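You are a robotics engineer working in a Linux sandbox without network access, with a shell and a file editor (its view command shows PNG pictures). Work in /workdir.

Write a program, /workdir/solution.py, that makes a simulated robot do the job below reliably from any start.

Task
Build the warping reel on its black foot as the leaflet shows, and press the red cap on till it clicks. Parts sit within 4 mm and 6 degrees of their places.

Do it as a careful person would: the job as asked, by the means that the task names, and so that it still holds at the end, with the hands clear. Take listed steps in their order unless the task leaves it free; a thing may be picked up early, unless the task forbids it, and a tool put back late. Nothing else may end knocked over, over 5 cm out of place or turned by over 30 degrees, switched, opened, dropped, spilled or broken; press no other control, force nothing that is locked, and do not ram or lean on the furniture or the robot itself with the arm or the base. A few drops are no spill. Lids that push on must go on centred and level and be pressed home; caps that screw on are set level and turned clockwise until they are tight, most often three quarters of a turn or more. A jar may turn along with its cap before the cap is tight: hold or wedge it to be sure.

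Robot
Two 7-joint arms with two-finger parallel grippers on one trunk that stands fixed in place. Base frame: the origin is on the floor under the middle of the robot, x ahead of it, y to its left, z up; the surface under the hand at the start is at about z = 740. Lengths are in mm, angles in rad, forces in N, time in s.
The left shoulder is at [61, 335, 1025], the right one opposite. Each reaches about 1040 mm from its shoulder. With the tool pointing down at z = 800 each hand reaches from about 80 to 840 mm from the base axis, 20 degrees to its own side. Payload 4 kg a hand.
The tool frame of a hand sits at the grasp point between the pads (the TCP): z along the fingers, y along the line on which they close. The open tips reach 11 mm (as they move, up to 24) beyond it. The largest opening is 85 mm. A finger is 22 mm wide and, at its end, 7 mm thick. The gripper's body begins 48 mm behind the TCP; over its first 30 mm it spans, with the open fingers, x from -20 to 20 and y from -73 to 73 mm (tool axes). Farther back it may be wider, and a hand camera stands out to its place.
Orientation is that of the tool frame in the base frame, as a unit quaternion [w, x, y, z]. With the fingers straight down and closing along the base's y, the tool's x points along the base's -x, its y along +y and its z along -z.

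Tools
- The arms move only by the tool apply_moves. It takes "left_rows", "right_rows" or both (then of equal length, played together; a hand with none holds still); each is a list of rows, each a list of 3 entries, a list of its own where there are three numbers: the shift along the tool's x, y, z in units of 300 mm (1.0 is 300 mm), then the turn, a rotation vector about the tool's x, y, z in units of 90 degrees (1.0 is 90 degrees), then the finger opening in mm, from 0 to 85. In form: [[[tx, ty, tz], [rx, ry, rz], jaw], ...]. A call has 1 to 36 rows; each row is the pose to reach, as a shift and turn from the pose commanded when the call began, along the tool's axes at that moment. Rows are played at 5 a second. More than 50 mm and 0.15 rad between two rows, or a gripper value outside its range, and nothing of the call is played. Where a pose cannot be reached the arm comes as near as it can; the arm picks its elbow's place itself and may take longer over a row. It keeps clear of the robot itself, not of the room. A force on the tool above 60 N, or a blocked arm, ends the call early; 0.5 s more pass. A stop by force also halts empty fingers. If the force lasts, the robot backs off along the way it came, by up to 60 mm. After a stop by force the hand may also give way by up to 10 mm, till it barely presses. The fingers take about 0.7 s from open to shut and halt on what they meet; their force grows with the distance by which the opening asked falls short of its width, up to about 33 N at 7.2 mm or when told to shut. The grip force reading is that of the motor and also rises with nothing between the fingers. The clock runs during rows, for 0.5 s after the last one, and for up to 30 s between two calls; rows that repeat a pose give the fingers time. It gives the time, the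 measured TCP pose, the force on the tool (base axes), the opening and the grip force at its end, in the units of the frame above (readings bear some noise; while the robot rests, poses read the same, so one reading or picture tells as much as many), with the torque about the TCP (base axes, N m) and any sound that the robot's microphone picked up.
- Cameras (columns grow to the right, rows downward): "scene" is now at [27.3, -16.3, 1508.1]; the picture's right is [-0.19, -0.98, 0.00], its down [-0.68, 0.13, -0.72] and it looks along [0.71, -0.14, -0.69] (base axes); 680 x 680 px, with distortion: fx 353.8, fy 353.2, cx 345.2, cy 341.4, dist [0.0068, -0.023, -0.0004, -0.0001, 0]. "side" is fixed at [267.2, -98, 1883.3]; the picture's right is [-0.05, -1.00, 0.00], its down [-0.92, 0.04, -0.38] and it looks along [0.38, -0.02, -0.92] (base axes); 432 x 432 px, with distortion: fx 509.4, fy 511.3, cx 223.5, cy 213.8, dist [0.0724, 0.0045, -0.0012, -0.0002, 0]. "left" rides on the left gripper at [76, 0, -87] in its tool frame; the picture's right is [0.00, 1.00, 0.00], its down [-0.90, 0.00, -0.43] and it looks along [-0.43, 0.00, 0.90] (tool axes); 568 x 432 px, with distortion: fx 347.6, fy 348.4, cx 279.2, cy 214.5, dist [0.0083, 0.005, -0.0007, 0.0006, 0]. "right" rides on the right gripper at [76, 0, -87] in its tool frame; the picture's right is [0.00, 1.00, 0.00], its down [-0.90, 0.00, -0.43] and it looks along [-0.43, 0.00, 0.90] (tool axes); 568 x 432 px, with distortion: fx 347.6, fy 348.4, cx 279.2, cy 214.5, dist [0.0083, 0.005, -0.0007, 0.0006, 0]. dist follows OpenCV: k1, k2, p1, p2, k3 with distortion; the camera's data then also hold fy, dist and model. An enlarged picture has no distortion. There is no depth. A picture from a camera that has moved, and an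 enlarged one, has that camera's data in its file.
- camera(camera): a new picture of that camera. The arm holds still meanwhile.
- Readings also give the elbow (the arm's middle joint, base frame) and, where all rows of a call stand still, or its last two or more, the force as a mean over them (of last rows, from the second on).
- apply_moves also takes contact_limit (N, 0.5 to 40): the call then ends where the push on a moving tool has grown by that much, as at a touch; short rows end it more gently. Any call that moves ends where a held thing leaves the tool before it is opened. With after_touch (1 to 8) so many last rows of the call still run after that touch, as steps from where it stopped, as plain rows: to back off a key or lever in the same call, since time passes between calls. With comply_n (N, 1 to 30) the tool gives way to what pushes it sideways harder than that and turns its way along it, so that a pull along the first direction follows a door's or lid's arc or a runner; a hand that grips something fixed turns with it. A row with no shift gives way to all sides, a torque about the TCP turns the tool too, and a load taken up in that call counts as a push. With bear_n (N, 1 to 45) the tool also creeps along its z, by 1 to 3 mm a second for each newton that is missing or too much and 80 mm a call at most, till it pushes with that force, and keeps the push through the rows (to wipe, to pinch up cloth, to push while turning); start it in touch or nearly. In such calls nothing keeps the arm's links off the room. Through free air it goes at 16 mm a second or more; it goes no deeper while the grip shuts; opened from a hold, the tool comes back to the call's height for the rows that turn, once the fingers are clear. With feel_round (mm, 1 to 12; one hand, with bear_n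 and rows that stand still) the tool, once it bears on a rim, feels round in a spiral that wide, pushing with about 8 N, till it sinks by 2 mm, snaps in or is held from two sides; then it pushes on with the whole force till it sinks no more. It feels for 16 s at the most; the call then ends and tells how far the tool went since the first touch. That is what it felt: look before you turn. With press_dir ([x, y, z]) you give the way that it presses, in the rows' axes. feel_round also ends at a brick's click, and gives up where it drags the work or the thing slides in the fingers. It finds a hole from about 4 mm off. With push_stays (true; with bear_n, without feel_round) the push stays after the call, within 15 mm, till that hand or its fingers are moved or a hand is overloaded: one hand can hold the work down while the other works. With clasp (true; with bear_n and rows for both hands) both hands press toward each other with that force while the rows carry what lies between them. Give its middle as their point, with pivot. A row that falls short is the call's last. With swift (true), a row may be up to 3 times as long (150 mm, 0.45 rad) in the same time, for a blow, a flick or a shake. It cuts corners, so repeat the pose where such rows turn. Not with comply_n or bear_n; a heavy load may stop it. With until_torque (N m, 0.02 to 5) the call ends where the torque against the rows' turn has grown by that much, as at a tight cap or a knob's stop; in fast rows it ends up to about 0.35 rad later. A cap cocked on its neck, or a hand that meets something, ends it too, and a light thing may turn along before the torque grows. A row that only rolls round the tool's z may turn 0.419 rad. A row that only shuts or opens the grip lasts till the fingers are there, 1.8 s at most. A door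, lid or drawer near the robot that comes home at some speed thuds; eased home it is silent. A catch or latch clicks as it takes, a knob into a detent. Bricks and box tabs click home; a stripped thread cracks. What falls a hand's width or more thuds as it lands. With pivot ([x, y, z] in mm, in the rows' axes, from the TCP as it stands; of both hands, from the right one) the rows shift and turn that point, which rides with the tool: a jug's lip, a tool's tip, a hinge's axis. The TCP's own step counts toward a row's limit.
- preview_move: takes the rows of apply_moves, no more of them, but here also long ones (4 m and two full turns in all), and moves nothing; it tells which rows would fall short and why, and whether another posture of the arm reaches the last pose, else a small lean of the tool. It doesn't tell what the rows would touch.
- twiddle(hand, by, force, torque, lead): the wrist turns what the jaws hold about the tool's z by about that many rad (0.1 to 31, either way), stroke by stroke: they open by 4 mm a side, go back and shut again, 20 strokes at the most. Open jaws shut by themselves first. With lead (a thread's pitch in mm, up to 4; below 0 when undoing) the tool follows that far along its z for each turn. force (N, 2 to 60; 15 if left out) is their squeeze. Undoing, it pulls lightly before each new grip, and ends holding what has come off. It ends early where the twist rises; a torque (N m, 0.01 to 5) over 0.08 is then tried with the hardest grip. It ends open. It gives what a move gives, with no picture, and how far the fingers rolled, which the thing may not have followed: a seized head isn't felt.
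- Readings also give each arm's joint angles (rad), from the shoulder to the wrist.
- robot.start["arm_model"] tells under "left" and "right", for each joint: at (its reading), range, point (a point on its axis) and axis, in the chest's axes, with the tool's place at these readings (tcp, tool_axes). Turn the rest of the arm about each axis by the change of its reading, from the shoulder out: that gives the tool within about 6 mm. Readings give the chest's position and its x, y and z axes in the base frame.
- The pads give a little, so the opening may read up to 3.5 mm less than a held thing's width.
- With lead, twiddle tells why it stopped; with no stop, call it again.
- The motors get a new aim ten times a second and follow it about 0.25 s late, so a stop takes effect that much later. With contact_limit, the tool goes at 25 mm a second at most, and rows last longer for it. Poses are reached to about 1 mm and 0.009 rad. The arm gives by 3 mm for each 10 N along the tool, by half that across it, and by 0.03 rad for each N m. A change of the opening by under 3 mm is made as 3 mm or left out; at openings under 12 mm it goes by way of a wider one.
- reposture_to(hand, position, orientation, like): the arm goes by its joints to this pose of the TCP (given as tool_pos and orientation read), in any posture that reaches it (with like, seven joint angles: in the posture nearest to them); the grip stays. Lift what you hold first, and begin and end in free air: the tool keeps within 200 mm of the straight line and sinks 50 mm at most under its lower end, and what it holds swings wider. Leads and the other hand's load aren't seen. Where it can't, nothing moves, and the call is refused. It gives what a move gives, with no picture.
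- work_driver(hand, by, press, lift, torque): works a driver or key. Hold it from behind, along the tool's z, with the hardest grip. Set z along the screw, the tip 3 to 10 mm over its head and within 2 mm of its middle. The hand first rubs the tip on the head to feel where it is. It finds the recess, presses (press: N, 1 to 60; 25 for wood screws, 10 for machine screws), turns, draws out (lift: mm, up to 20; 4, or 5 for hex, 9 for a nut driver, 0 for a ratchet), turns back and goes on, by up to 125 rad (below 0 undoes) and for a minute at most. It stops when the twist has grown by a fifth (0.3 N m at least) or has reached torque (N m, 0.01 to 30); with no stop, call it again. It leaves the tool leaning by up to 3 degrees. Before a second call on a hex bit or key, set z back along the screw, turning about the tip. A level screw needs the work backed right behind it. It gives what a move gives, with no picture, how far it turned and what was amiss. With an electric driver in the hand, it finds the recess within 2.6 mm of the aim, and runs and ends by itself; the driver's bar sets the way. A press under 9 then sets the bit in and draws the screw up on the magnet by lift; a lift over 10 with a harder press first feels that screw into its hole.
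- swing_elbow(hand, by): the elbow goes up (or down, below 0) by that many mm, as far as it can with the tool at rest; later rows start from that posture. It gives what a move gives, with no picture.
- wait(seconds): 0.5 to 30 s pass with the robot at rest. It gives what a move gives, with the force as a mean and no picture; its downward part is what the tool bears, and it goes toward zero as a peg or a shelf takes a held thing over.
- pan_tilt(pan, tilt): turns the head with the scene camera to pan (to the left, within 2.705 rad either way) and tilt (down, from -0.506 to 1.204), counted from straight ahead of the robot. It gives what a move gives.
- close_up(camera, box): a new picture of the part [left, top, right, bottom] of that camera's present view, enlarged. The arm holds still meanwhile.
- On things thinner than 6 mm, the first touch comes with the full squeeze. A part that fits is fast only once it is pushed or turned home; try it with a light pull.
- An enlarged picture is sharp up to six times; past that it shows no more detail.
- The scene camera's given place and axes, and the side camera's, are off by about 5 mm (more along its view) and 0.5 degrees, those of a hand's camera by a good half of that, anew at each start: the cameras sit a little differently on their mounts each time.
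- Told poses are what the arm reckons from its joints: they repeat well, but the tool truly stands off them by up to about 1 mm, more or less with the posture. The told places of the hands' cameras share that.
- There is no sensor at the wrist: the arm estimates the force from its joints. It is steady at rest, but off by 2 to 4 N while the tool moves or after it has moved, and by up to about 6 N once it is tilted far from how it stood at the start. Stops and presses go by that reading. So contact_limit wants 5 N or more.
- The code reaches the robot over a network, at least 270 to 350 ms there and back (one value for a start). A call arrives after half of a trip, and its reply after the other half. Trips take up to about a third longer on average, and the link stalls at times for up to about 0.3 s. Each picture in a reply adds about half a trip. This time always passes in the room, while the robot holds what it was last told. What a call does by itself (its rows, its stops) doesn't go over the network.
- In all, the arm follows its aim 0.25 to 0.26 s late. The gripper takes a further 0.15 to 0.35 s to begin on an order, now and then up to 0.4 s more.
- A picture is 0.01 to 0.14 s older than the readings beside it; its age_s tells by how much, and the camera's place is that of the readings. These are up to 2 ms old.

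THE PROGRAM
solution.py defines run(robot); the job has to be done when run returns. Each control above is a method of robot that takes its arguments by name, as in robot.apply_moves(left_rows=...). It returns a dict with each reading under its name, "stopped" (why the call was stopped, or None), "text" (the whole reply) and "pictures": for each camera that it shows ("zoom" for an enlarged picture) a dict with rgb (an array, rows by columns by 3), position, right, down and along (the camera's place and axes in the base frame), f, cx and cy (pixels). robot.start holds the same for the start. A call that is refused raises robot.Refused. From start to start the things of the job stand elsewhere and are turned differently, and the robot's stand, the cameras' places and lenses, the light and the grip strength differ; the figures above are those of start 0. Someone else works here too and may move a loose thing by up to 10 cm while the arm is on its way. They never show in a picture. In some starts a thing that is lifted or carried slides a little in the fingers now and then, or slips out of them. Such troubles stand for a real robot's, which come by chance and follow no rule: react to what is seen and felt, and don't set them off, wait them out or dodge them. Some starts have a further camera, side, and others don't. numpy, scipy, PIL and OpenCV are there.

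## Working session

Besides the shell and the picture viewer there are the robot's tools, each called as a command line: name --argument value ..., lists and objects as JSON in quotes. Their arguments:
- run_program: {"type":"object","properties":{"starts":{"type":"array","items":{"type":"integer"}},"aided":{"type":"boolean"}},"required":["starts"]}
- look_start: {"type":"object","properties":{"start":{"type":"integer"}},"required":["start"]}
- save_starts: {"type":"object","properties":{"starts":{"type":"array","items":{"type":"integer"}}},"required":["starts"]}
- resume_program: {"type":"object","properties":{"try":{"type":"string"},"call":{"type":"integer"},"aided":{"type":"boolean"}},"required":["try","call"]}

Start 0 reads:
time: 0.0
left_tool_pos: [446.4, 108.6, 1085.3]
left_orientation: [-0.001, 0.0, 1.0, 0.0]
left_ft_force: [0.0, 0.0, 0.0]
left_moment: [0.0, 0.0, 0.0]
left_gripper_width: 85.3
left_grasp_force: 0.0
left_joint angles: [0.225, 0.356, -0.44, 1.332, 0.148, 1.487, 2.491]
left_elbow: [201.9, 303.9, 1420.0]
right_tool_pos: [332.1, -720.4, 990.4]
right_orientation: [0.0, -0.001, 1.0, -0.001]
right_ft_force: [0.0, 0.0, 0.0]
right_moment: [0.0, 0.0, 0.0]
right_gripper_width: 85.3
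right_grasp_force: 0.2
right_joint angles: [-0.672, 0.457, 0.45, 1.485, -0.202, 1.246, -1.995]
right_elbow: [204.0, -451.9, 1401.0]
chest position: [0.1, 0.2, 1025.0]
chest axes: [[1.0, 0.0004, 0.0], [-0.0004, 1.0, 0.0], [0.0, 0.0, 1.0]]
head pan, tilt: [-0.194, 0.764]
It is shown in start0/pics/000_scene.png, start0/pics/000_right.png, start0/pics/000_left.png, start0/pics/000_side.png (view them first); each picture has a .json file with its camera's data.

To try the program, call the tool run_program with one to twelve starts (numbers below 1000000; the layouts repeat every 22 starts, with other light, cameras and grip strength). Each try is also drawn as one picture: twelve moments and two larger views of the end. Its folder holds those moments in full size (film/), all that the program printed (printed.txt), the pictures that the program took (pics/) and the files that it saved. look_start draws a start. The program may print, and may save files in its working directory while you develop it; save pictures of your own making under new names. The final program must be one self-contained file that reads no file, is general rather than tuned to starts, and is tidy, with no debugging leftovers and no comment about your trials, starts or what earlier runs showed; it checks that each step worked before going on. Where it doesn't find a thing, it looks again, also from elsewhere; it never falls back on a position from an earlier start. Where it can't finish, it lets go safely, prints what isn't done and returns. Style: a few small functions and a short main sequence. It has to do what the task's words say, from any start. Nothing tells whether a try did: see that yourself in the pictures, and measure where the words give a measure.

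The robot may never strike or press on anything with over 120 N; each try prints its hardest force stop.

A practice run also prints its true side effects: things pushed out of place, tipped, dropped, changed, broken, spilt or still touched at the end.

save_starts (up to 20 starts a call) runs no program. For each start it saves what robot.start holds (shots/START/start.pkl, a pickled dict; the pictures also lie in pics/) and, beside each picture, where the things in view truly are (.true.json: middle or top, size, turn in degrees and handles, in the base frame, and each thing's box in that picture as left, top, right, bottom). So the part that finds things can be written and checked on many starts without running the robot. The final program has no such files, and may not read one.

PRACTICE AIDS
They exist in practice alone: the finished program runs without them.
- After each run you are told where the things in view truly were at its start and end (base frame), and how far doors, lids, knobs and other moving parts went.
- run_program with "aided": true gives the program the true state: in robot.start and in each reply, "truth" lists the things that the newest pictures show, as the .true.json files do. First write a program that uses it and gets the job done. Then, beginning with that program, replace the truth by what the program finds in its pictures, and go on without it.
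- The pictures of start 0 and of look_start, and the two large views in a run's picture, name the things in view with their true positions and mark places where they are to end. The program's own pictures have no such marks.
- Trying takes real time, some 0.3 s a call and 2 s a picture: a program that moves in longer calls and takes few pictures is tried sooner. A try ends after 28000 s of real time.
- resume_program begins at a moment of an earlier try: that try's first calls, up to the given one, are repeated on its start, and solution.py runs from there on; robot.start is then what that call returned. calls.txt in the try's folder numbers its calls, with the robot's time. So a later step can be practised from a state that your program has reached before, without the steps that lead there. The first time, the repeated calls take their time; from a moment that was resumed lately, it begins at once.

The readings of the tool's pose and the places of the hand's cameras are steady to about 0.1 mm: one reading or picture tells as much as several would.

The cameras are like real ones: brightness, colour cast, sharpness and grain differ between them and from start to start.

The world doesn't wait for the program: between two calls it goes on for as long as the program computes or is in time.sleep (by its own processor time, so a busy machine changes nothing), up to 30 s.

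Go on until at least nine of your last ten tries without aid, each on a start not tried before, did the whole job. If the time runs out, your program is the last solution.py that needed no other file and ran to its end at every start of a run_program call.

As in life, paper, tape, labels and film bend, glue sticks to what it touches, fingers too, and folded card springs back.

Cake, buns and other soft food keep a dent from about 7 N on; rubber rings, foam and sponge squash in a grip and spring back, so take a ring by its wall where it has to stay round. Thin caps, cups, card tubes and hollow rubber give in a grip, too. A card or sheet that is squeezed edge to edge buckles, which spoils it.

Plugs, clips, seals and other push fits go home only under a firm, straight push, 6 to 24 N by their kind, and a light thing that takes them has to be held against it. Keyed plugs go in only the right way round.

```bash
cd /workdir; ls -laR . | head -50; cat start0/pics/*.json | head -150; nproc; free -g
```

```text
.:
total 16
drwxr-xr-x  4 agent agent 4096 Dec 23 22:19 .
drwxr-xr-x 22 root  root  4096 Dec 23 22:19 ..
drwxr-xr-x  2 agent agent 4096 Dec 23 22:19 pics
drwxr-xr-x  3 agent agent 4096 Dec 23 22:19 start0

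./pics:
total 8
drwxr-xr-x 2 agent agent 4096 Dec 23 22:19 .
drwxr-xr-x 4 agent agent 4096 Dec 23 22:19 ..

./start0:
total 12
drwxr-xr-x 3 agent agent 4096 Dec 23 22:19 .
drwxr-xr-x 4 agent agent 4096 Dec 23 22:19 ..
drwxr-xr-x 2 agent agent 4096 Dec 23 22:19 pics

./start0/pics:
total 1512
drwxr-xr-x 2 agent agent   4096 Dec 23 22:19 .
drwxr-xr-x 3 agent agent   4096 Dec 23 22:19 ..
-rw-r--r-- 1 agent agent    272 Jan  1  1970 000_left.json
-rw-r--r-- 1 agent agent 296110 Jan  1  1970 000_left.png
-rw-r--r-- 1 agent agent    271 Jan  1  1970 000_right.json
-rw-r--r-- 1 agent agent 250643 Jan  1  1970 000_right.png
-rw-r--r-- 1 agent agent    275 Jan  1  1970 000_scene.json
-rw-r--r-- 1 agent agent 725672 Jan  1  1970 000_scene.png
-rw-r--r-- 1 agent agent    276 Jan  1  1970 000_side.json
-rw-r--r-- 1 agent agent 241274 Jan  1  1970 000_side.png
{"position": [370.8, 108.0, 1172.4], "right": [0.0008, 1.0, -0.0002], "down": [0.9031, -0.0007, 0.4292], "along": [0.4292, -0.0006, -0.9031], "f": 347.6, "cx": 279.2, "cy": 214.5, "fy": 348.4, "dist": [0.0083, 0.005, -0.0007, 0.0006, 0], "model": "radial", "age_s": 0.031}{"position": [254.8, -720.8, 1078.4], "right": [-0.001, 1.0, -0.0024], "down": [0.903, 0.0019, 0.4297], "along": [0.4297, -0.0016, -0.9029], "f": 347.6, "cx": 279.2, "cy": 214.5, "fy": 348.4, "dist": [0.0083, 0.005, -0.0007, 0.0006, 0], "model": "radial", "age_s": 0.028}{"position": [27.3, -16.3, 1508.1], "right": [-0.1919, -0.9814, 0.0], "down": [-0.6794, 0.1328, -0.7217], "along": [0.7083, -0.1385, -0.6922], "f": 353.8, "cx": 345.2, "cy": 341.4, "fy": 353.2, "dist": [0.0068, -0.023, -0.0004, -0.0001, 0], "model": "radial", "age_s": 0.033}{"position": [267.2, -98.0, 1883.3], "right": [-0.0479, -0.9989, 0.0], "down": [-0.9234, 0.0443, -0.3813], "along": [0.3809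, -0.0183, -0.9244], "f": 509.4, "cx": 223.5, "cy": 213.8, "fy": 511.3, "dist": [0.0724, 0.0045, -0.0012, -0.0002, 0], "model": "radial", "age_s": 0.023}2
               total        used        free      shared  buff/cache   available
Mem:               3           0           3           0           0           3
Swap:              0           0           0
```

View /workdir/start0/pics/000_scene.png

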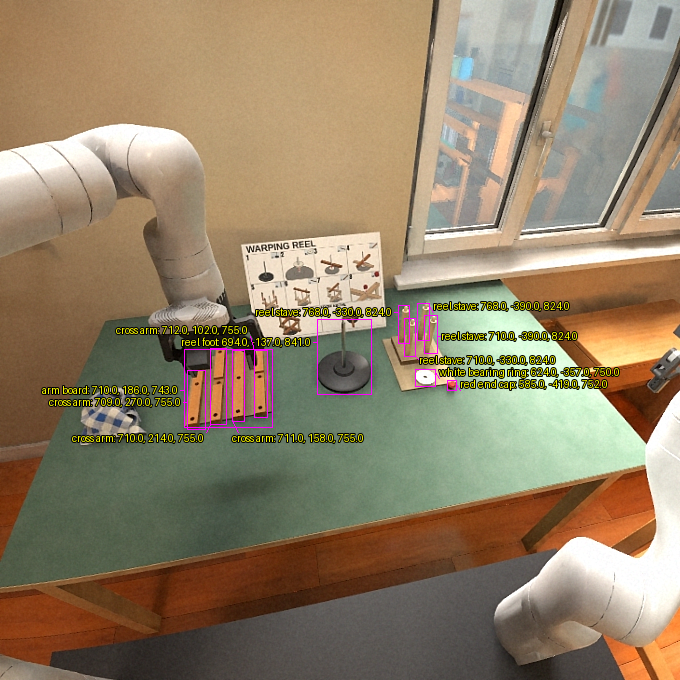

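View /workdir/start0/pics/000_right.png

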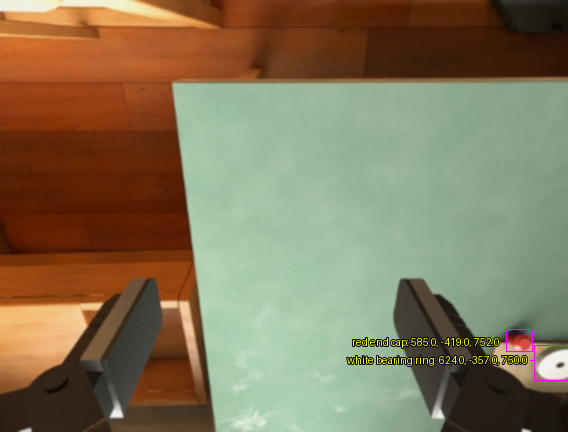

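View /workdir/start0/pics/000_left.png

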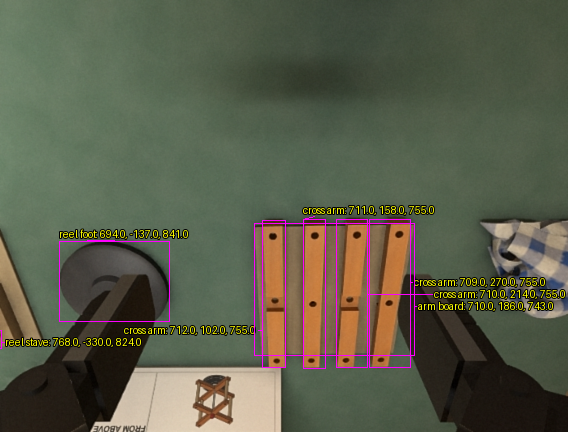

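View /workdir/start0/pics/000_side.png

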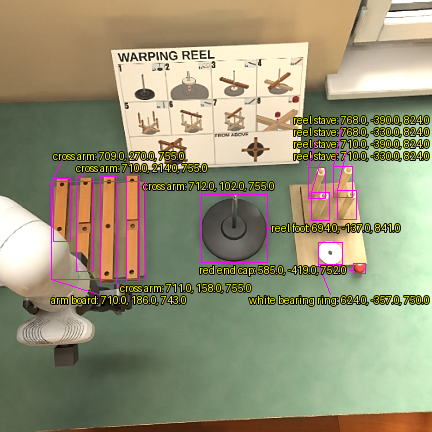

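save_starts --starts '[0,1,2,3,4,5,6,7,8,9,10,11,12,13,14,15,16,17,18,19]'

```text
shots/0: start.pkl, pics/000_scene.true.json, pics/000_right.true.json, pics/000_left.true.json, pics/000_side.true.json
shots/1: start.pkl, pics/000_scene.true.json, pics/000_right.true.json, pics/000_left.true.json, pics/000_side.true.json
shots/2: start.pkl, pics/000_scene.true.json, pics/000_right.true.json, pics/000_left.true.json, pics/000_side.true.json
shots/3: start.pkl, pics/000_scene.true.json, pics/000_right.true.json, pics/000_left.true.json, pics/000_side.true.json
shots/4: start.pkl, pics/000_scene.true.json, pics/000_right.true.json, pics/000_left.true.json, pics/000_side.true.json
shots/5: start.pkl, pics/000_scene.true.json, pics/000_right.true.json, pics/000_left.true.json, pics/000_side.true.json
shots/6: start.pkl, 
shots/7: start.pkl, pics/000_scene.true.json, pics/000_right.true.json, pics/000_left.true.json, pics/000_side.true.json
shots/8: start.pkl, pics/000_scene.true.json, pics/000_right.true.json, pics/000_left.true.json, pics/000_side.true.json
shots/9: start.pkl, pics/000_scene.true.json, pics/000_right.true.json, pics/000_left.true.json, pics/000_side.true.json
shots/10: start.pkl, 
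shots/11: start.pkl, pics/000_scene.true.json, pics/000_right.true.json, pics/000_left.true.json, pics/000_side.true.json
shots/12: start.pkl, pics/000_scene.true.json, pics/000_right.true.json, pics/000_left.true.json, pics/000_side.true.json
shots/13: start.pkl, pics/000_scene.true.json, pics/000_right.true.json, pics/000_left.true.json, pics/000_side.true.json
shots/14: start.pkl, pics/000_scene.true.json, pics/000_right.true.json, pics/000_left.true.json, pics/000_side.true.json
shots/15: start.pkl, 
shots/16: start.pkl, pics/000_scene.true.json, pics/000_right.true.json, pics/000_left.true.json, pics/000_side.true.json
shots/17: start.pkl, pics/000_scene.true.json, pics/000_right.true.json, pics/000_left.true.json, pics/000_side.true.json
shots/18: start.pkl, 
shots/19: start.pkl, pics/000_scene.true.json, pics/000_right.true.json, pics/000_left.true.json, pics/000_side.true.json
```

```bash
cd /workdir; cat > solution.py <<'EOF'
import numpy as np
def run(robot):
    s = robot.start
    for k,v in s.items():
        if k!='pictures': print(k, v)
    print({k:{a:(b if a!='rgb' else b.shape) for a,b in v.items()} for k,v in s['pictures'].items()})
    r = robot.close_up(camera='scene', box=[235,225,395,345])
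    print(r['text'])
    r = robot.close_up(camera='side', box=[100,30,320,180])
    r = robot.close_up(camera='side', box=[110,55,215,135])
    r = robot.close_up(camera='side', box=[210,55,315,135])
    r = robot.close_up(camera='side', box=[280,150,380,290])
    r = robot.close_up(camera='scene', box=[375,295,475,400])
    r = robot.close_up(camera='scene', box=[300,305,400,405])
    r = robot.close_up(camera='left', box=[240,210,420,380])
EOF
```

```text
(no output)
```

run_program --starts '[0]' --aided true

```text
start 0: the program ran to its end; ended at 4 s after 8 calls; force stops 0; side effects: none; picture: runs/002_start0/film.png
truly, at the start (base frame, mm): reel foot middle [694.0, -137.0, 841.0], turned -45.0 degrees; cross arm middle [712.0, 102.0, 755.0], turned 1.0 degrees; cross arm middle [711.0, 158.0, 755.0], turned 1.0 degrees; cross arm middle [710.0, 214.0, 755.0], turned 1.0 degrees; cross arm middle [709.0, 270.0, 755.0], turned 1.0 degrees; reel stave middle [710.0, -330.0, 824.0], turned -90.0 degrees; reel stave middle [710.0, -390.0, 824.0], turned -90.0 degrees; reel stave middle [768.0, -330.0, 824.0], turned -90.0 degrees; reel stave middle [768.0, -390.0, 824.0], turned -90.0 degrees; white bearing ring middle [624.0, -357.0, 750.0], turned 104.0 degrees; red end cap middle [585.0, -419.0, 752.0], turned -33.0 degrees; arm board middle [710.0, 186.0, 743.0], turned -89.0 degrees
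truly, at the end (base frame, mm): reel foot middle [694.0, -137.0, 841.0], turned -45.0 degrees; cross arm middle [712.0, 102.0, 755.0], turned 1.0 degrees; cross arm middle [711.0, 158.0, 755.0], turned 1.0 degrees; cross arm middle [710.0, 214.0, 755.0], turned 1.0 degrees; cross arm middle [709.0, 270.0, 755.0], turned 1.0 degrees; reel stave middle [710.0, -330.0, 824.0], turned -90.0 degrees; reel stave middle [710.0, -390.0, 824.0], turned -90.0 degrees; reel stave middle [768.0, -330.0, 824.0], turned -90.0 degrees; reel stave middle [768.0, -390.0, 824.0], turned -90.0 degrees; white bearing ring middle [624.0, -357.0, 750.0], turned 104.0 degrees; red end cap middle [585.0, -419.0, 752.0], turned -33.0 degrees; arm board middle [710.0, 186.0, 743.0], turned -89.0 degrees
95, -0.0006], [-0.0013, 0.0002, -1.0]], 'slides': [False, False, False, False, False, False, False], 'tcp': [446.5, 108.5, 60.3], 'tool_axes': [[-1.0, 0.0005, 0.0013], [0.0005, 1.0, 0.0002], [-0.0013, 0.0002, -1.0]]}, 'right': {'at': [-0.67178, 0.45658, 0.44977, 1.48458, -0.20246, 1.24564, -1.99404], 'range': [[-3.05433, 3.05433], [-2.19911, 2.19911], [-3.05433, 3.05433], [0.03491, 2.53073], [-3.05433, 3.05433], [-2.04204, 2.04204], [-3.05433, 3.05433]], 'point': [[60.0, -330.0, -128.4], [56.7, -334.2, 0.0], [125.3, -396.9, 188.8], [203.4, -451.7, 376.4], [290.3, -628.8, 308.9], [331.8, -720.3, 275.1], [331.9, -720.5, 107.7]], 'axis': [[0.0, 0.0, 1.0], [0.6224, 0.7827, 0.0], [-0.3451, 0.2744, -0.8976], [0.8659, 0.462, -0.1917], [-0.3904, 0.8638, 0.3183], [0.9111, 0.4122, -0.0012], [0.0005, 0.0016, 1.0]], 'slides': [False, False, False, False, False, False, False], 'tcp': [331.8, -720.7, -34.4], 'tool_axes': [[-1.0, -0.0016, 0.0005], [-0.0016, 1.0, -0.0016], [-0.0005, -0.0016, -1.0]]}}
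{'scene': {'position': array([  27.3,  -16.3, 1508.1]), 'right': array([-0.1919, -0.9814,  0.    ]), 'down': array([-0.6794,  0.1328, -0.7217]), 'along': array([ 0.7083, -0.1385, -0.6922]), 'f': 353.8, 'cx': 345.2, 'cy': 341.4, 'fy': 353.2, 'dist': array([ 0.0068, -0.023 , -0.0004, -0.0001,  0.    ]), 'model': 'radial', 'age_s': 0.033, 'rgb': (680, 680, 3)}, 'right': {'position': array([ 254.8, -720.8, 1078.4]), 'right': array([-0.001 ,  1.    , -0.0024]), 'down': array([0.903 , 0.0019, 0.4297]), 'along': array([ 0.4297, -0.0016, -0.9029]), 'f': 347.6, 'cx': 279.2, 'cy': 214.5, 'fy': 348.4, 'dist': array([ 0.0083,  0.005 , -0.0007,  0.0006,  0.    ]), 'model': 'radial', 'age_s': 0.028, 'rgb': (432, 568, 3)}, 'left': {'position': array([ 370.8,  108. , 1172.4]), 'right': array([ 8.e-04,  1.e+00, -2.e-04]), 'down': array([ 9.031e-01, -7.000e-04,  4.292e-01]), 'along': array([ 4.292e-01, -6.000e-04, -9.031e-01]), 'f': 347.6, 'cx': 279.2, 'cy': 214.5, 'fy': 348.4, 'dist': array([ 0.0083,  0.005 , -0.0007,  0.0006,  0.    ]), 'model': 'radial', 'age_s': 0.031, 'rgb': (432, 568, 3)}, 'side': {'position': array([ 267.2,  -98. , 1883.3]), 'right': array([-0.0479, -0.9989,  0.    ]), 'down': array([-0.9234,  0.0443, -0.3813]), 'along': array([ 0.3809, -0.0183, -0.9244]), 'f': 509.4, 'cx': 223.5, 'cy': 213.8, 'fy': 511.3, 'dist': array([ 0.0724,  0.0045, -0.0012, -0.0002,  0.    ]), 'model': 'radial', 'age_s': 0.023, 'rgb': (432, 432, 3)}}
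4.25 times; it has an f, cx and cy of its own
```

```bash
cd /workdir; ls -R runs | head -60; cat runs/002_start0/printed.txt | cut -c1-1500; cat runs/002_start0/calls.txt; cat shots/0/pics/000_scene.true.json; ls shots/6 shots/6/*
```

```text
runs:
002_start0

runs/002_start0:
calls.txt
film
film.png
pics
printed.txt
solution.py

runs/002_start0/film:
00_0s.png
01_0s.png
02_0s.png
03_0s.png
04_0s.png
05_0s.png
06_4s.png
07_4s.png
08_4s.png
09_4s.png
10_4s.png
11_4s.png

runs/002_start0/pics:
000_left.json
000_left.png
000_right.json
000_right.png
000_scene.json
000_scene.png
000_side.json
000_side.png
001_zoom.json
001_zoom.png
002_zoom.json
002_zoom.png
003_zoom.json
003_zoom.png
004_zoom.json
004_zoom.png
005_zoom.json
005_zoom.png
006_zoom.json
006_zoom.png
007_zoom.json
007_zoom.png
008_zoom.json
008_zoom.png
stopped None
text time: 0.0
left_tool_pos: [446.4, 108.6, 1085.3]
left_orientation: [-0.001, 0.0, 1.0, 0.0]
left_ft_force: [0.0, 0.0, 0.0]
left_moment: [0.0, 0.0, 0.0]
left_gripper_width: 85.3
left_grasp_force: 0.0
left_joint angles: [0.225, 0.356, -0.44, 1.332, 0.148, 1.487, 2.491]
left_elbow: [201.9, 303.9, 1420.0]
right_tool_pos: [332.1, -720.4, 990.4]
right_orientation: [0.0, -0.001, 1.0, -0.001]
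right_ft_force: [0.0, 0.0, 0.0]
right_moment: [0.0, 0.0, 0.0]
right_gripper_width: 85.3
right_grasp_force: 0.2
right_joint angles: [-0.672, 0.457, 0.45, 1.485, -0.202, 1.246, -1.995]
right_elbow: [204.0, -451.9, 1401.0]
chest position: [0.1, 0.2, 1025.0]
chest axes: [[1.0, 0.0004, 0.0], [-0.0004, 1.0, 0.0], [0.0, 0.0, 1.0]]
head pan, tilt: [-0.194, 0.764]
time 0.0
left_tool_pos [446.4, 108.6, 1085.3]
left_orientation [-0.001, 0.0, 1.0, 0.0]
left_ft_force [0.0, 0.0, 0.0]
left_moment [0.0, 0.0, 0.0]
left_gripper_width 85.3
left_grasp_force 0.0
left_joint angles [0.225, 0.356, -0.44, 1.332, 0.148, 1.487, 2.491]
left_elbow [201.9, 303.9, 1420.0]
right_tool_pos [332.1, -720.4, 990.4]
right_orientation [0.0, -0.001, 1.0, -0.001]
right_ft_force [0.0, 0.0, 0.0]
right_moment [0.0, 0.0, 0.0]
right_gripper_width 85.3
right_grasp_force 0.2
right_joint angles [-0.672, 0.457, 0.45, 1.485, -0.202, 1.246, -1.995]
right_elbow [204.0, -451.9, 1401.0]
chest position [0.1, 0.2, 1025.0]
chest axes [[1.0, 0.0004, 0.0], [-0.0004, 1.0, 0.0], [0.0, 0.0, 1.0]]
head pan, tilt [-0.194, 0.764]
truth [{'name': 'reel foot', 'centre': [694.0, -137.0, 841.0], 'size': [156.0, 156.0, 202.0], 'yaw': -45.0, 'tilt': 0, 'foot_top_z': [740.0, 942.0]}, {'name': 'cross arm', 'centre': [712.0, 102.0, 755.0], 'size': [260.0, 26.0, 18.0], 'yaw': 1.0, 'tilt': 0, 'foot_top_z': [746.0, 764.0]}, {'name': 'cross arm', 'centre': [711.0, 158.0, 755.0], 'size': [260.0, 26.0, 18.0], 'yaw': 1.0, 'tilt': 180, 'foot_top_z': [746.0, 764.0]}, {'name': 'cross arm', 'centre': [710.0, 214.0, 755.0], 'size': [260.0, 26.0, 18.0], 'yaw': 1.0, 'tilt': 0, 'foot_top_z': [746.0, 764.0]}, {'name': 'cross arm', 'centre': [709.0, 270.0, 755.0], 'size': [260.0, 26.0, 18.0], 'yaw': 1.0, 'tilt': 180, 'foot_top_z': [746.0, 764.0]}, {'name': 'reel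 stave', 'centre': [710.0, -330.0, 824.0], 'size': [18.0, 18.0, 152.0], 'yaw': -90.0, 'tilt': 0, 'foot_top_z': [748.0, 900.0]}, {'name': 'reel stave', 'centre': [710.0, -390.0, 824.0], 'size': [18.0, 18.0, 152.0], 'yaw': -90.0, 'tilt': 0, 'foot_top_z': [748.0, 900.0]}, {'name': 'reel stave', 'centre': [768.0, -330.0, 824.0], 'size': [18.0, 18.0, 152.0], 'yaw': -90.0, 'tilt': 0, 'foot_top_z': [748.0, 900.0]}, {'name': 'reel stave', 'centre': [768.0, -390.0, 824.0], 'size': [18.0, 18.0, 152.0], 'yaw': -90.0, 'tilt': 0, 'foot_top_z': [748.0, 900.0]}, {'name': 'white bearing ring', 'centre': [624.0, -357.0, 750.0], 'size': [54.0, 54.0, 8.0], 'yaw': 104.0, 'tilt': 0, 'foot_top_z': [746.0, 754.0]}, {'name': 'red end cap', 'centre': [585.0, -419.0, 752.0], 'size': [22.0, 22.0,
arm_model {'left': {'at': [0.22427, 0.35605, -0.4393, 1.33134, 0.1487, 1.48772, 2.49024], 'range': [[-3.05433, 3.05433], [-2.19911, 2.19911], [-3.05433, 3.05433], [0.03491, 2.53073], [-3.05433, 3.05433], [-2.04204, 2.04204], [-3.05433, 3.05433]], 'point': [[60.0, 330.0, -128.4], [61.2, 335.2, 0.0], [134.1, 325.1, 197.2], [201.9, 303.8, 395.3], [363.2, 172.7, 378.7], [447.0, 108.5, 369.8], [446.7, 108.4, 202.3]], 'axis': [[0.0, 0.0, -1.0], [0.2224, 0.9749, 0.0], [0.3399, -0.0775, 0.9373], [0.5899, 0.7937, -0.1483], [0.7922, -0.6045, -0.0841], [0.6066, 0.795, -0.0006], [-0.0013, 0.0002, -1.0]], 'slides': [False, False, False, False, False, False, False], 'tcp': [446.5, 108.5, 60.3], 'tool_axes': [[-1.0, 0.0005, 0.0013], [0.0005, 1.0, 0.0002], [-0.0013, 0.0002, -1.0]]}, 'right': {'at': [-0.67178, 0.45658, 0.44977, 1.48458, -0.20246, 1.24564, -1.99404], 'range': [[-3.05433, 3.05433], [-2.19911, 2.19911], [-3.05433, 3.05433], [0.03491, 2.53073], [-3.05433, 3.05433], [-2.04204, 2.04204], [-3.05433, 3.05433]], 'point':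 [[60.0, -330.0, -128.4], [56.7, -334.2, 0.0], [125.3, -396.9, 188.8], [203.4, -451.7, 376.4], [290.3, -628.8, 308.9], [331.8, -720.3, 275.1], [331.9, -720.5, 107.7]], 'axis': [[0.0, 0.0, 1.0], [0.6224, 0.7827, 0.0], [-0.3451, 0.2744, -0.8976], [0.8659, 0.462, -0.1917], [-0.3904, 0.8638, 0.3183], [0.9111, 0.4122, -0.0012], [0.0005, 0.0016, 1.0]], 'slides': [False, False, False, False, False, False, False], 'tcp': [331.8, -720.7, -34.4], 'tool_axes': [[-1.0, -0.0016, 0.
{'scene': {'position': array([  27.3,  -16.3, 1508.1]), 'right': array([-0.1919, -0.9814,  0.    ]), 'down': array([-0.6794,  0.1328, -0.7217]), 'along': array([ 0.7083, -0.1385, -0.6922]), 'f': 353.8, 'cx': 345.2, 'cy': 341.4, 'fy': 353.2, 'dist': array([ 0.0068, -0.023 , -0.0004, -0.0001,  0.    ]), 'model': 'radial', 'age_s': 0.033, 'rgb': (680, 680, 3)}, 'right': {'position': array([ 254.8, -720.8, 1078.4]), 'right': array([-0.001 ,  1.    , -0.0024]), 'down': array([0.903 , 0.0019, 0.4297]), 'along': array([ 0.4297, -0.0016, -0.9029]), 'f': 347.6, 'cx': 279.2, 'cy': 214.5, 'fy': 348.4, 'dist': array([ 0.0083,  0.005 , -0.0007,  0.0006,  0.    ]), 'model': 'radial', 'age_s': 0.028, 'rgb': (432, 568, 3)}, 'left': {'position': array([ 370.8,  108. , 1172.4]), 'right': array([ 8.e-04,  1.e+00, -2.e-04]), 'down': array([ 9.031e-01, -7.000e-04,  4.292e-01]), 'along': array([ 4.292e-01, -6.000e-04, -9.031e-01]), 'f': 347.6, 'cx': 279.2, 'cy': 214.5, 'fy': 348.4, 'dist': array([ 0.0083,  0.005 , -0.0007,  0.0006,  0.    ]), 'model': 'radial', 'age_s': 0.031, 'rgb': (432, 568, 3)}, 'side': {'position': array([ 267.2,  -98. , 1883.3]), 'right': array([-0.0479, -0.9989,  0.    ]), 'down': array([-0.9234,  0.0443, -0.3813]), 'along': array([ 0.3809, -0.0183, -0.9244]), 'f': 509.4, 'cx': 223.5, 'cy': 213.8, 'fy':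 511.3, 'dist': array([ 0.0724,  0.0045, -0.0012, -0.0002,  0.    ]), 'model': 'radial', 'age_s': 0.023, 'rgb': (432, 432, 3)}}
4.25 times; it has an f, cx and cy of its own
1 0.2 s close_up
2 0.7 s close_up
3 1.1 s close_up
4 1.6 s close_up
5 2.0 s close_up
6 2.5 s close_up
7 2.9 s close_up
8 3.4 s close_up
{"time_s": 0.0, "things": [{"name": "reel foot", "centre": [694.0, -137.0, 841.0], "size": [156.0, 156.0, 202.0], "yaw": -45.0, "tilt": 0, "foot_top_z": [740.0, 942.0], "box": [317, 319, 371, 394]}, {"name": "cross arm", "centre": [712.0, 102.0, 755.0], "size": [260.0, 26.0, 18.0], "yaw": 1.0, "tilt": 0, "foot_top_z": [746.0, 764.0], "box": [254, 350, 267, 417]}, {"name": "cross arm", "centre": [711.0, 158.0, 755.0], "size": [260.0, 26.0, 18.0], "yaw": 1.0, "tilt": 180, "foot_top_z": [746.0, 764.0], "box": [232, 350, 244, 421]}, {"name": "cross arm", "centre": [710.0, 214.0, 755.0], "size": [260.0, 26.0, 18.0], "yaw": 1.0, "tilt": 0, "foot_top_z": [746.0, 764.0], "box": [210, 348, 226, 424]}, {"name": "cross arm", "centre": [709.0, 270.0, 755.0], "size": [260.0, 26.0, 18.0], "yaw": 1.0, "tilt": 180, "foot_top_z": [746.0, 764.0], "box": [187, 370, 205, 429]}, {"name": "reel stave", "centre": [710.0, -330.0, 824.0], "size": [18.0, 18.0, 152.0], "yaw": -90.0, "tilt": 0, "foot_top_z": [748.0, 900.0], "box": [404, 318, 415, 356]}, {"name": "reel stave", "centre": [710.0, -390.0, 824.0], "size": [18.0, 18.0, 152.0], "yaw": -90.0, "tilt": 0, "foot_top_z": [748.0, 900.0], "box": [424, 315, 437, 353]}, {"name": "reel stave", "centre": [768.0, -330.0, 824.0], "size": [18.0, 18.0, 152.0], "yaw": -90.0, "tilt": 0, "foot_top_z": [748.0, 900.0], "box": [398, 305, 409, 343]}, {"name": "reel stave", "centre": [768.0, -390.0, 824.0], "size": [18.0, 18.0, 152.0], "yaw": -90.0, "tilt":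 0, "foot_top_z": [748.0, 900.0], "box": [417, 303, 429, 340]}, {"name": "white bearing ring", "centre": [624.0, -357.0, 750.0], "size": [54.0, 54.0, 8.0], "yaw": 104.0, "tilt": 0, "foot_top_z": [746.0, 754.0], "box": [415, 369, 435, 386]}, {"name": "red end cap", "centre": [585.0, -419.0, 752.0], "size": [22.0, 22.0, 18.0], "yaw": -33.0, "tilt": 19, "foot_top_z": [739.0, 765.0], "box": [447, 380, 456, 390]}, {"name": "arm board", "centre": [710.0, 186.0, 743.0], "size": [220.0, 240.0, 6.0], "yaw": -89.0, "tilt": 0, "foot_top_z": [740.0, 746.0], "box": [184, 349, 272, 427]}]}shots/6/start.pkl

shots/6:
pics
start.pkl

shots/6/pics:
000_left.json
000_left.png
000_right.json
000_right.png
000_scene.json
000_scene.png
000_side.json
000_side.png
```

View /workdir/runs/002_start0/pics/002_zoom.png

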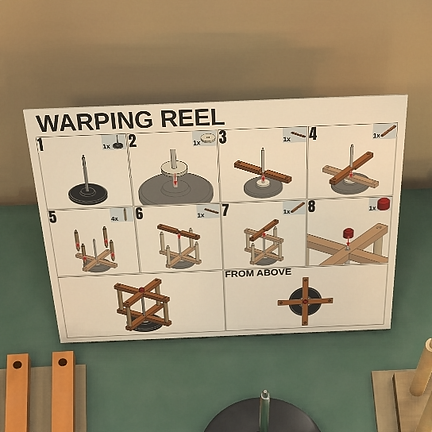

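View /workdir/runs/002_start0/pics/003_zoom.png

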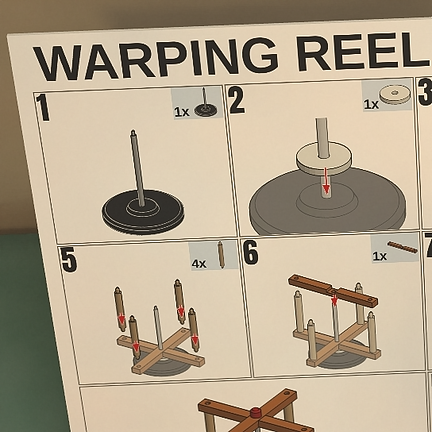

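View /workdir/runs/002_start0/pics/004_zoom.png

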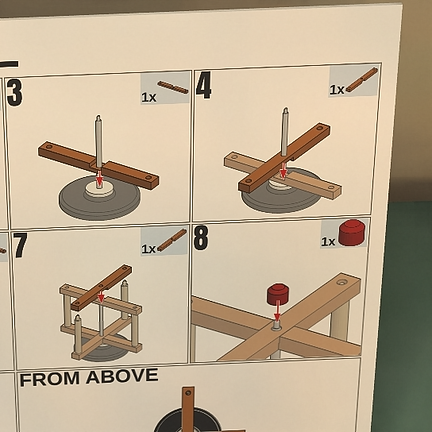

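View /workdir/runs/002_start0/pics/005_zoom.png

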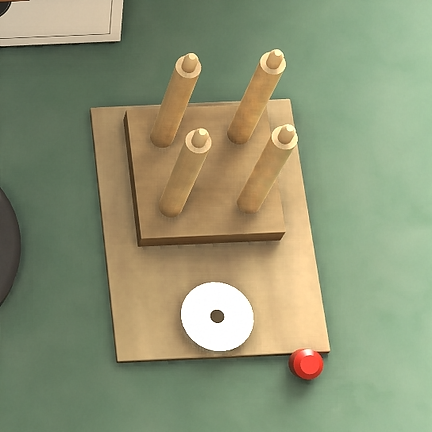

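View /workdir/runs/002_start0/pics/008_zoom.png

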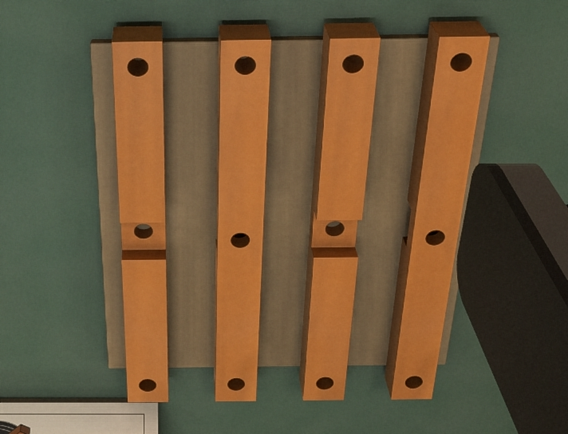

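View /workdir/runs/002_start0/film.png

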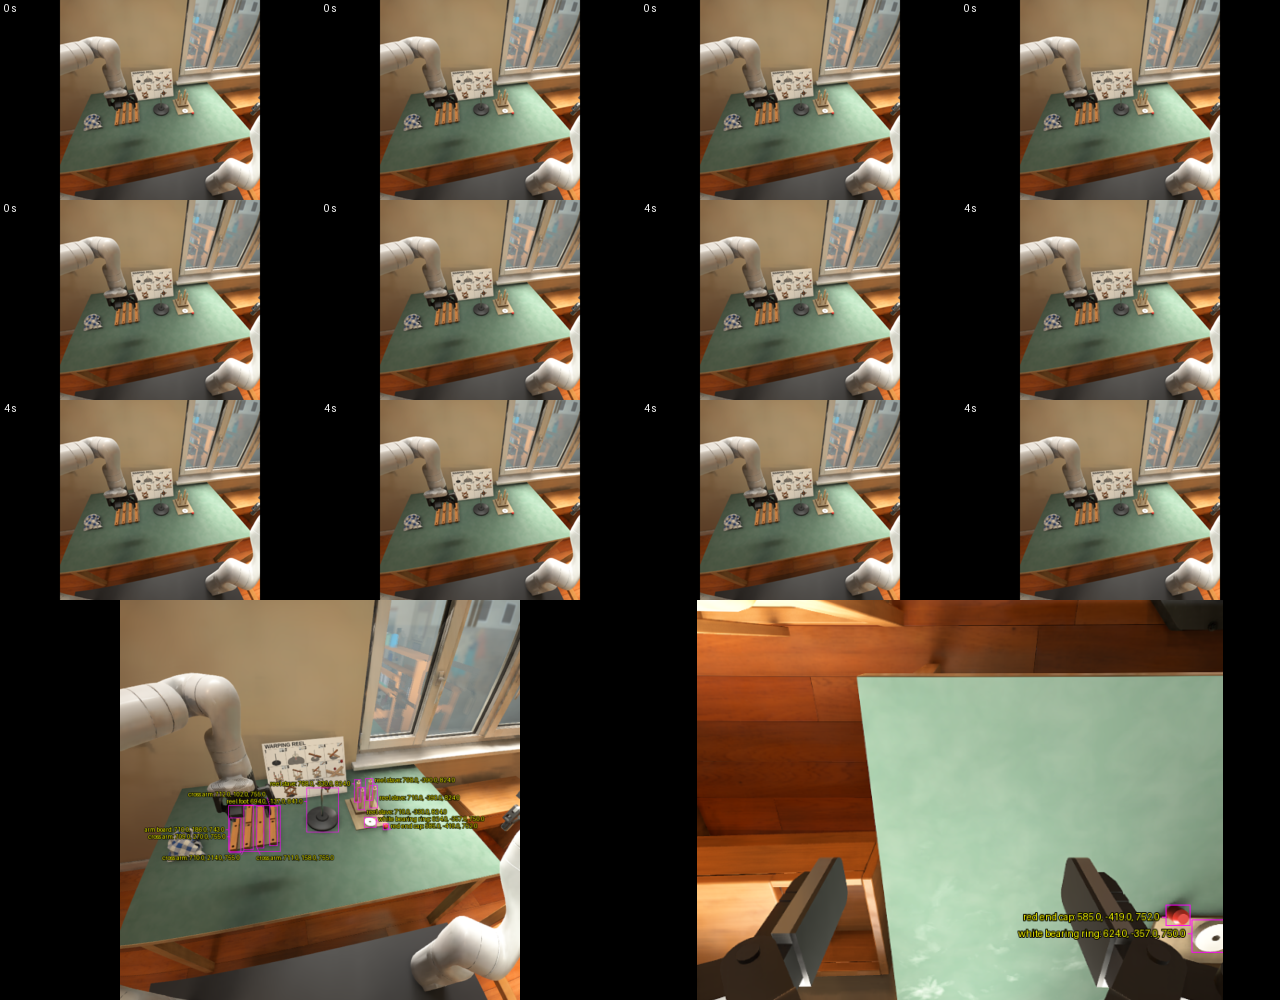

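```bash
cd /workdir; cat > /tmp/ov.py <<'EOF'
import pickle, json, glob, numpy as np, os
from PIL import Image
ims=[]
for s in range(20):
    d=pickle.load(open(f'shots/{s}/start.pkl','rb'))
    print('==',s, list(d['pictures']), 'L',d['left_tool_pos'],d['left_orientation'],'R',d['right_tool_pos'],d['right_orientation'], d['head pan, tilt'], d['chest position'])
    for k,p in d['pictures'].items(): print('   ',k,p['rgb'].shape,p['position'],p['f'],p['cx'],p['cy'],p['dist'],p['model'])
    seen={}
    for f in glob.glob(f'shots/{s}/pics/*.true.json'):
        for t in json.load(open(f))['things']:
            seen[(t['name'],tuple(t['centre']))]=t
    for k in sorted(seen): 
        t=seen[k]; print('      ',t['name'],t['centre'],t['size'],t['yaw'],t['tilt'])
    ims.append(d['pictures']['scene']['rgb'])
for j in range(0,20,4):
    W=Image.new('RGB',(1360,1360))
    for i in range(4):
        W.paste(Image.fromarray(ims[j+i]),((i%2)*680,(i//2)*680))
    W.save(f'/tmp/ov{j}.png')
EOF
python3 /tmp/ov.py | cut -c1-220 > /tmp/ov.txt; grep -v "^    [a-z]" /tmp/ov.txt | head -230
```

```text
== 0 ['scene', 'right', 'left', 'side'] L [446.4, 108.6, 1085.3] [-0.001, 0.0, 1.0, 0.0] R [332.1, -720.4, 990.4] [0.0, -0.001, 1.0, -0.001] [-0.194, 0.764] [0.1, 0.2, 1025.0]
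       arm board [710.0, 186.0, 743.0] [220.0, 240.0, 6.0] -89.0 0
       cross arm [709.0, 270.0, 755.0] [260.0, 26.0, 18.0] 1.0 180
       cross arm [710.0, 214.0, 755.0] [260.0, 26.0, 18.0] 1.0 0
       cross arm [711.0, 158.0, 755.0] [260.0, 26.0, 18.0] 1.0 180
       cross arm [712.0, 102.0, 755.0] [260.0, 26.0, 18.0] 1.0 0
       red end cap [585.0, -419.0, 752.0] [22.0, 22.0, 18.0] -33.0 19
       reel foot [694.0, -137.0, 841.0] [156.0, 156.0, 202.0] -45.0 0
       reel stave [710.0, -390.0, 824.0] [18.0, 18.0, 152.0] -90.0 0
       reel stave [710.0, -330.0, 824.0] [18.0, 18.0, 152.0] -90.0 0
       reel stave [768.0, -390.0, 824.0] [18.0, 18.0, 152.0] -90.0 0
       reel stave [768.0, -330.0, 824.0] [18.0, 18.0, 152.0] -90.0 0
       white bearing ring [624.0, -357.0, 750.0] [54.0, 54.0, 8.0] 104.0 0
== 1 ['scene', 'right', 'left', 'side'] L [509.9, 186.8, 1022.0] [0.001, 0.002, 1.0, 0.001] R [352.3, -702.0, 995.2] [0.001, 0.0, 1.0, 0.0] [-0.119, 0.798] [0.1, 0.0, 1024.8]
       arm board [597.0, 228.0, 743.0] [220.0, 240.0, 6.0] -85.0 0Traceback (most recent call last):
  File "/tmp/ov.py", line 13, in <module>
    t=seen[k]; print('      ',t['name'],t['centre'],t['size'],t['yaw'],t['tilt'])
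                                                    ~^^^^^^^^
KeyError: 'size'
```

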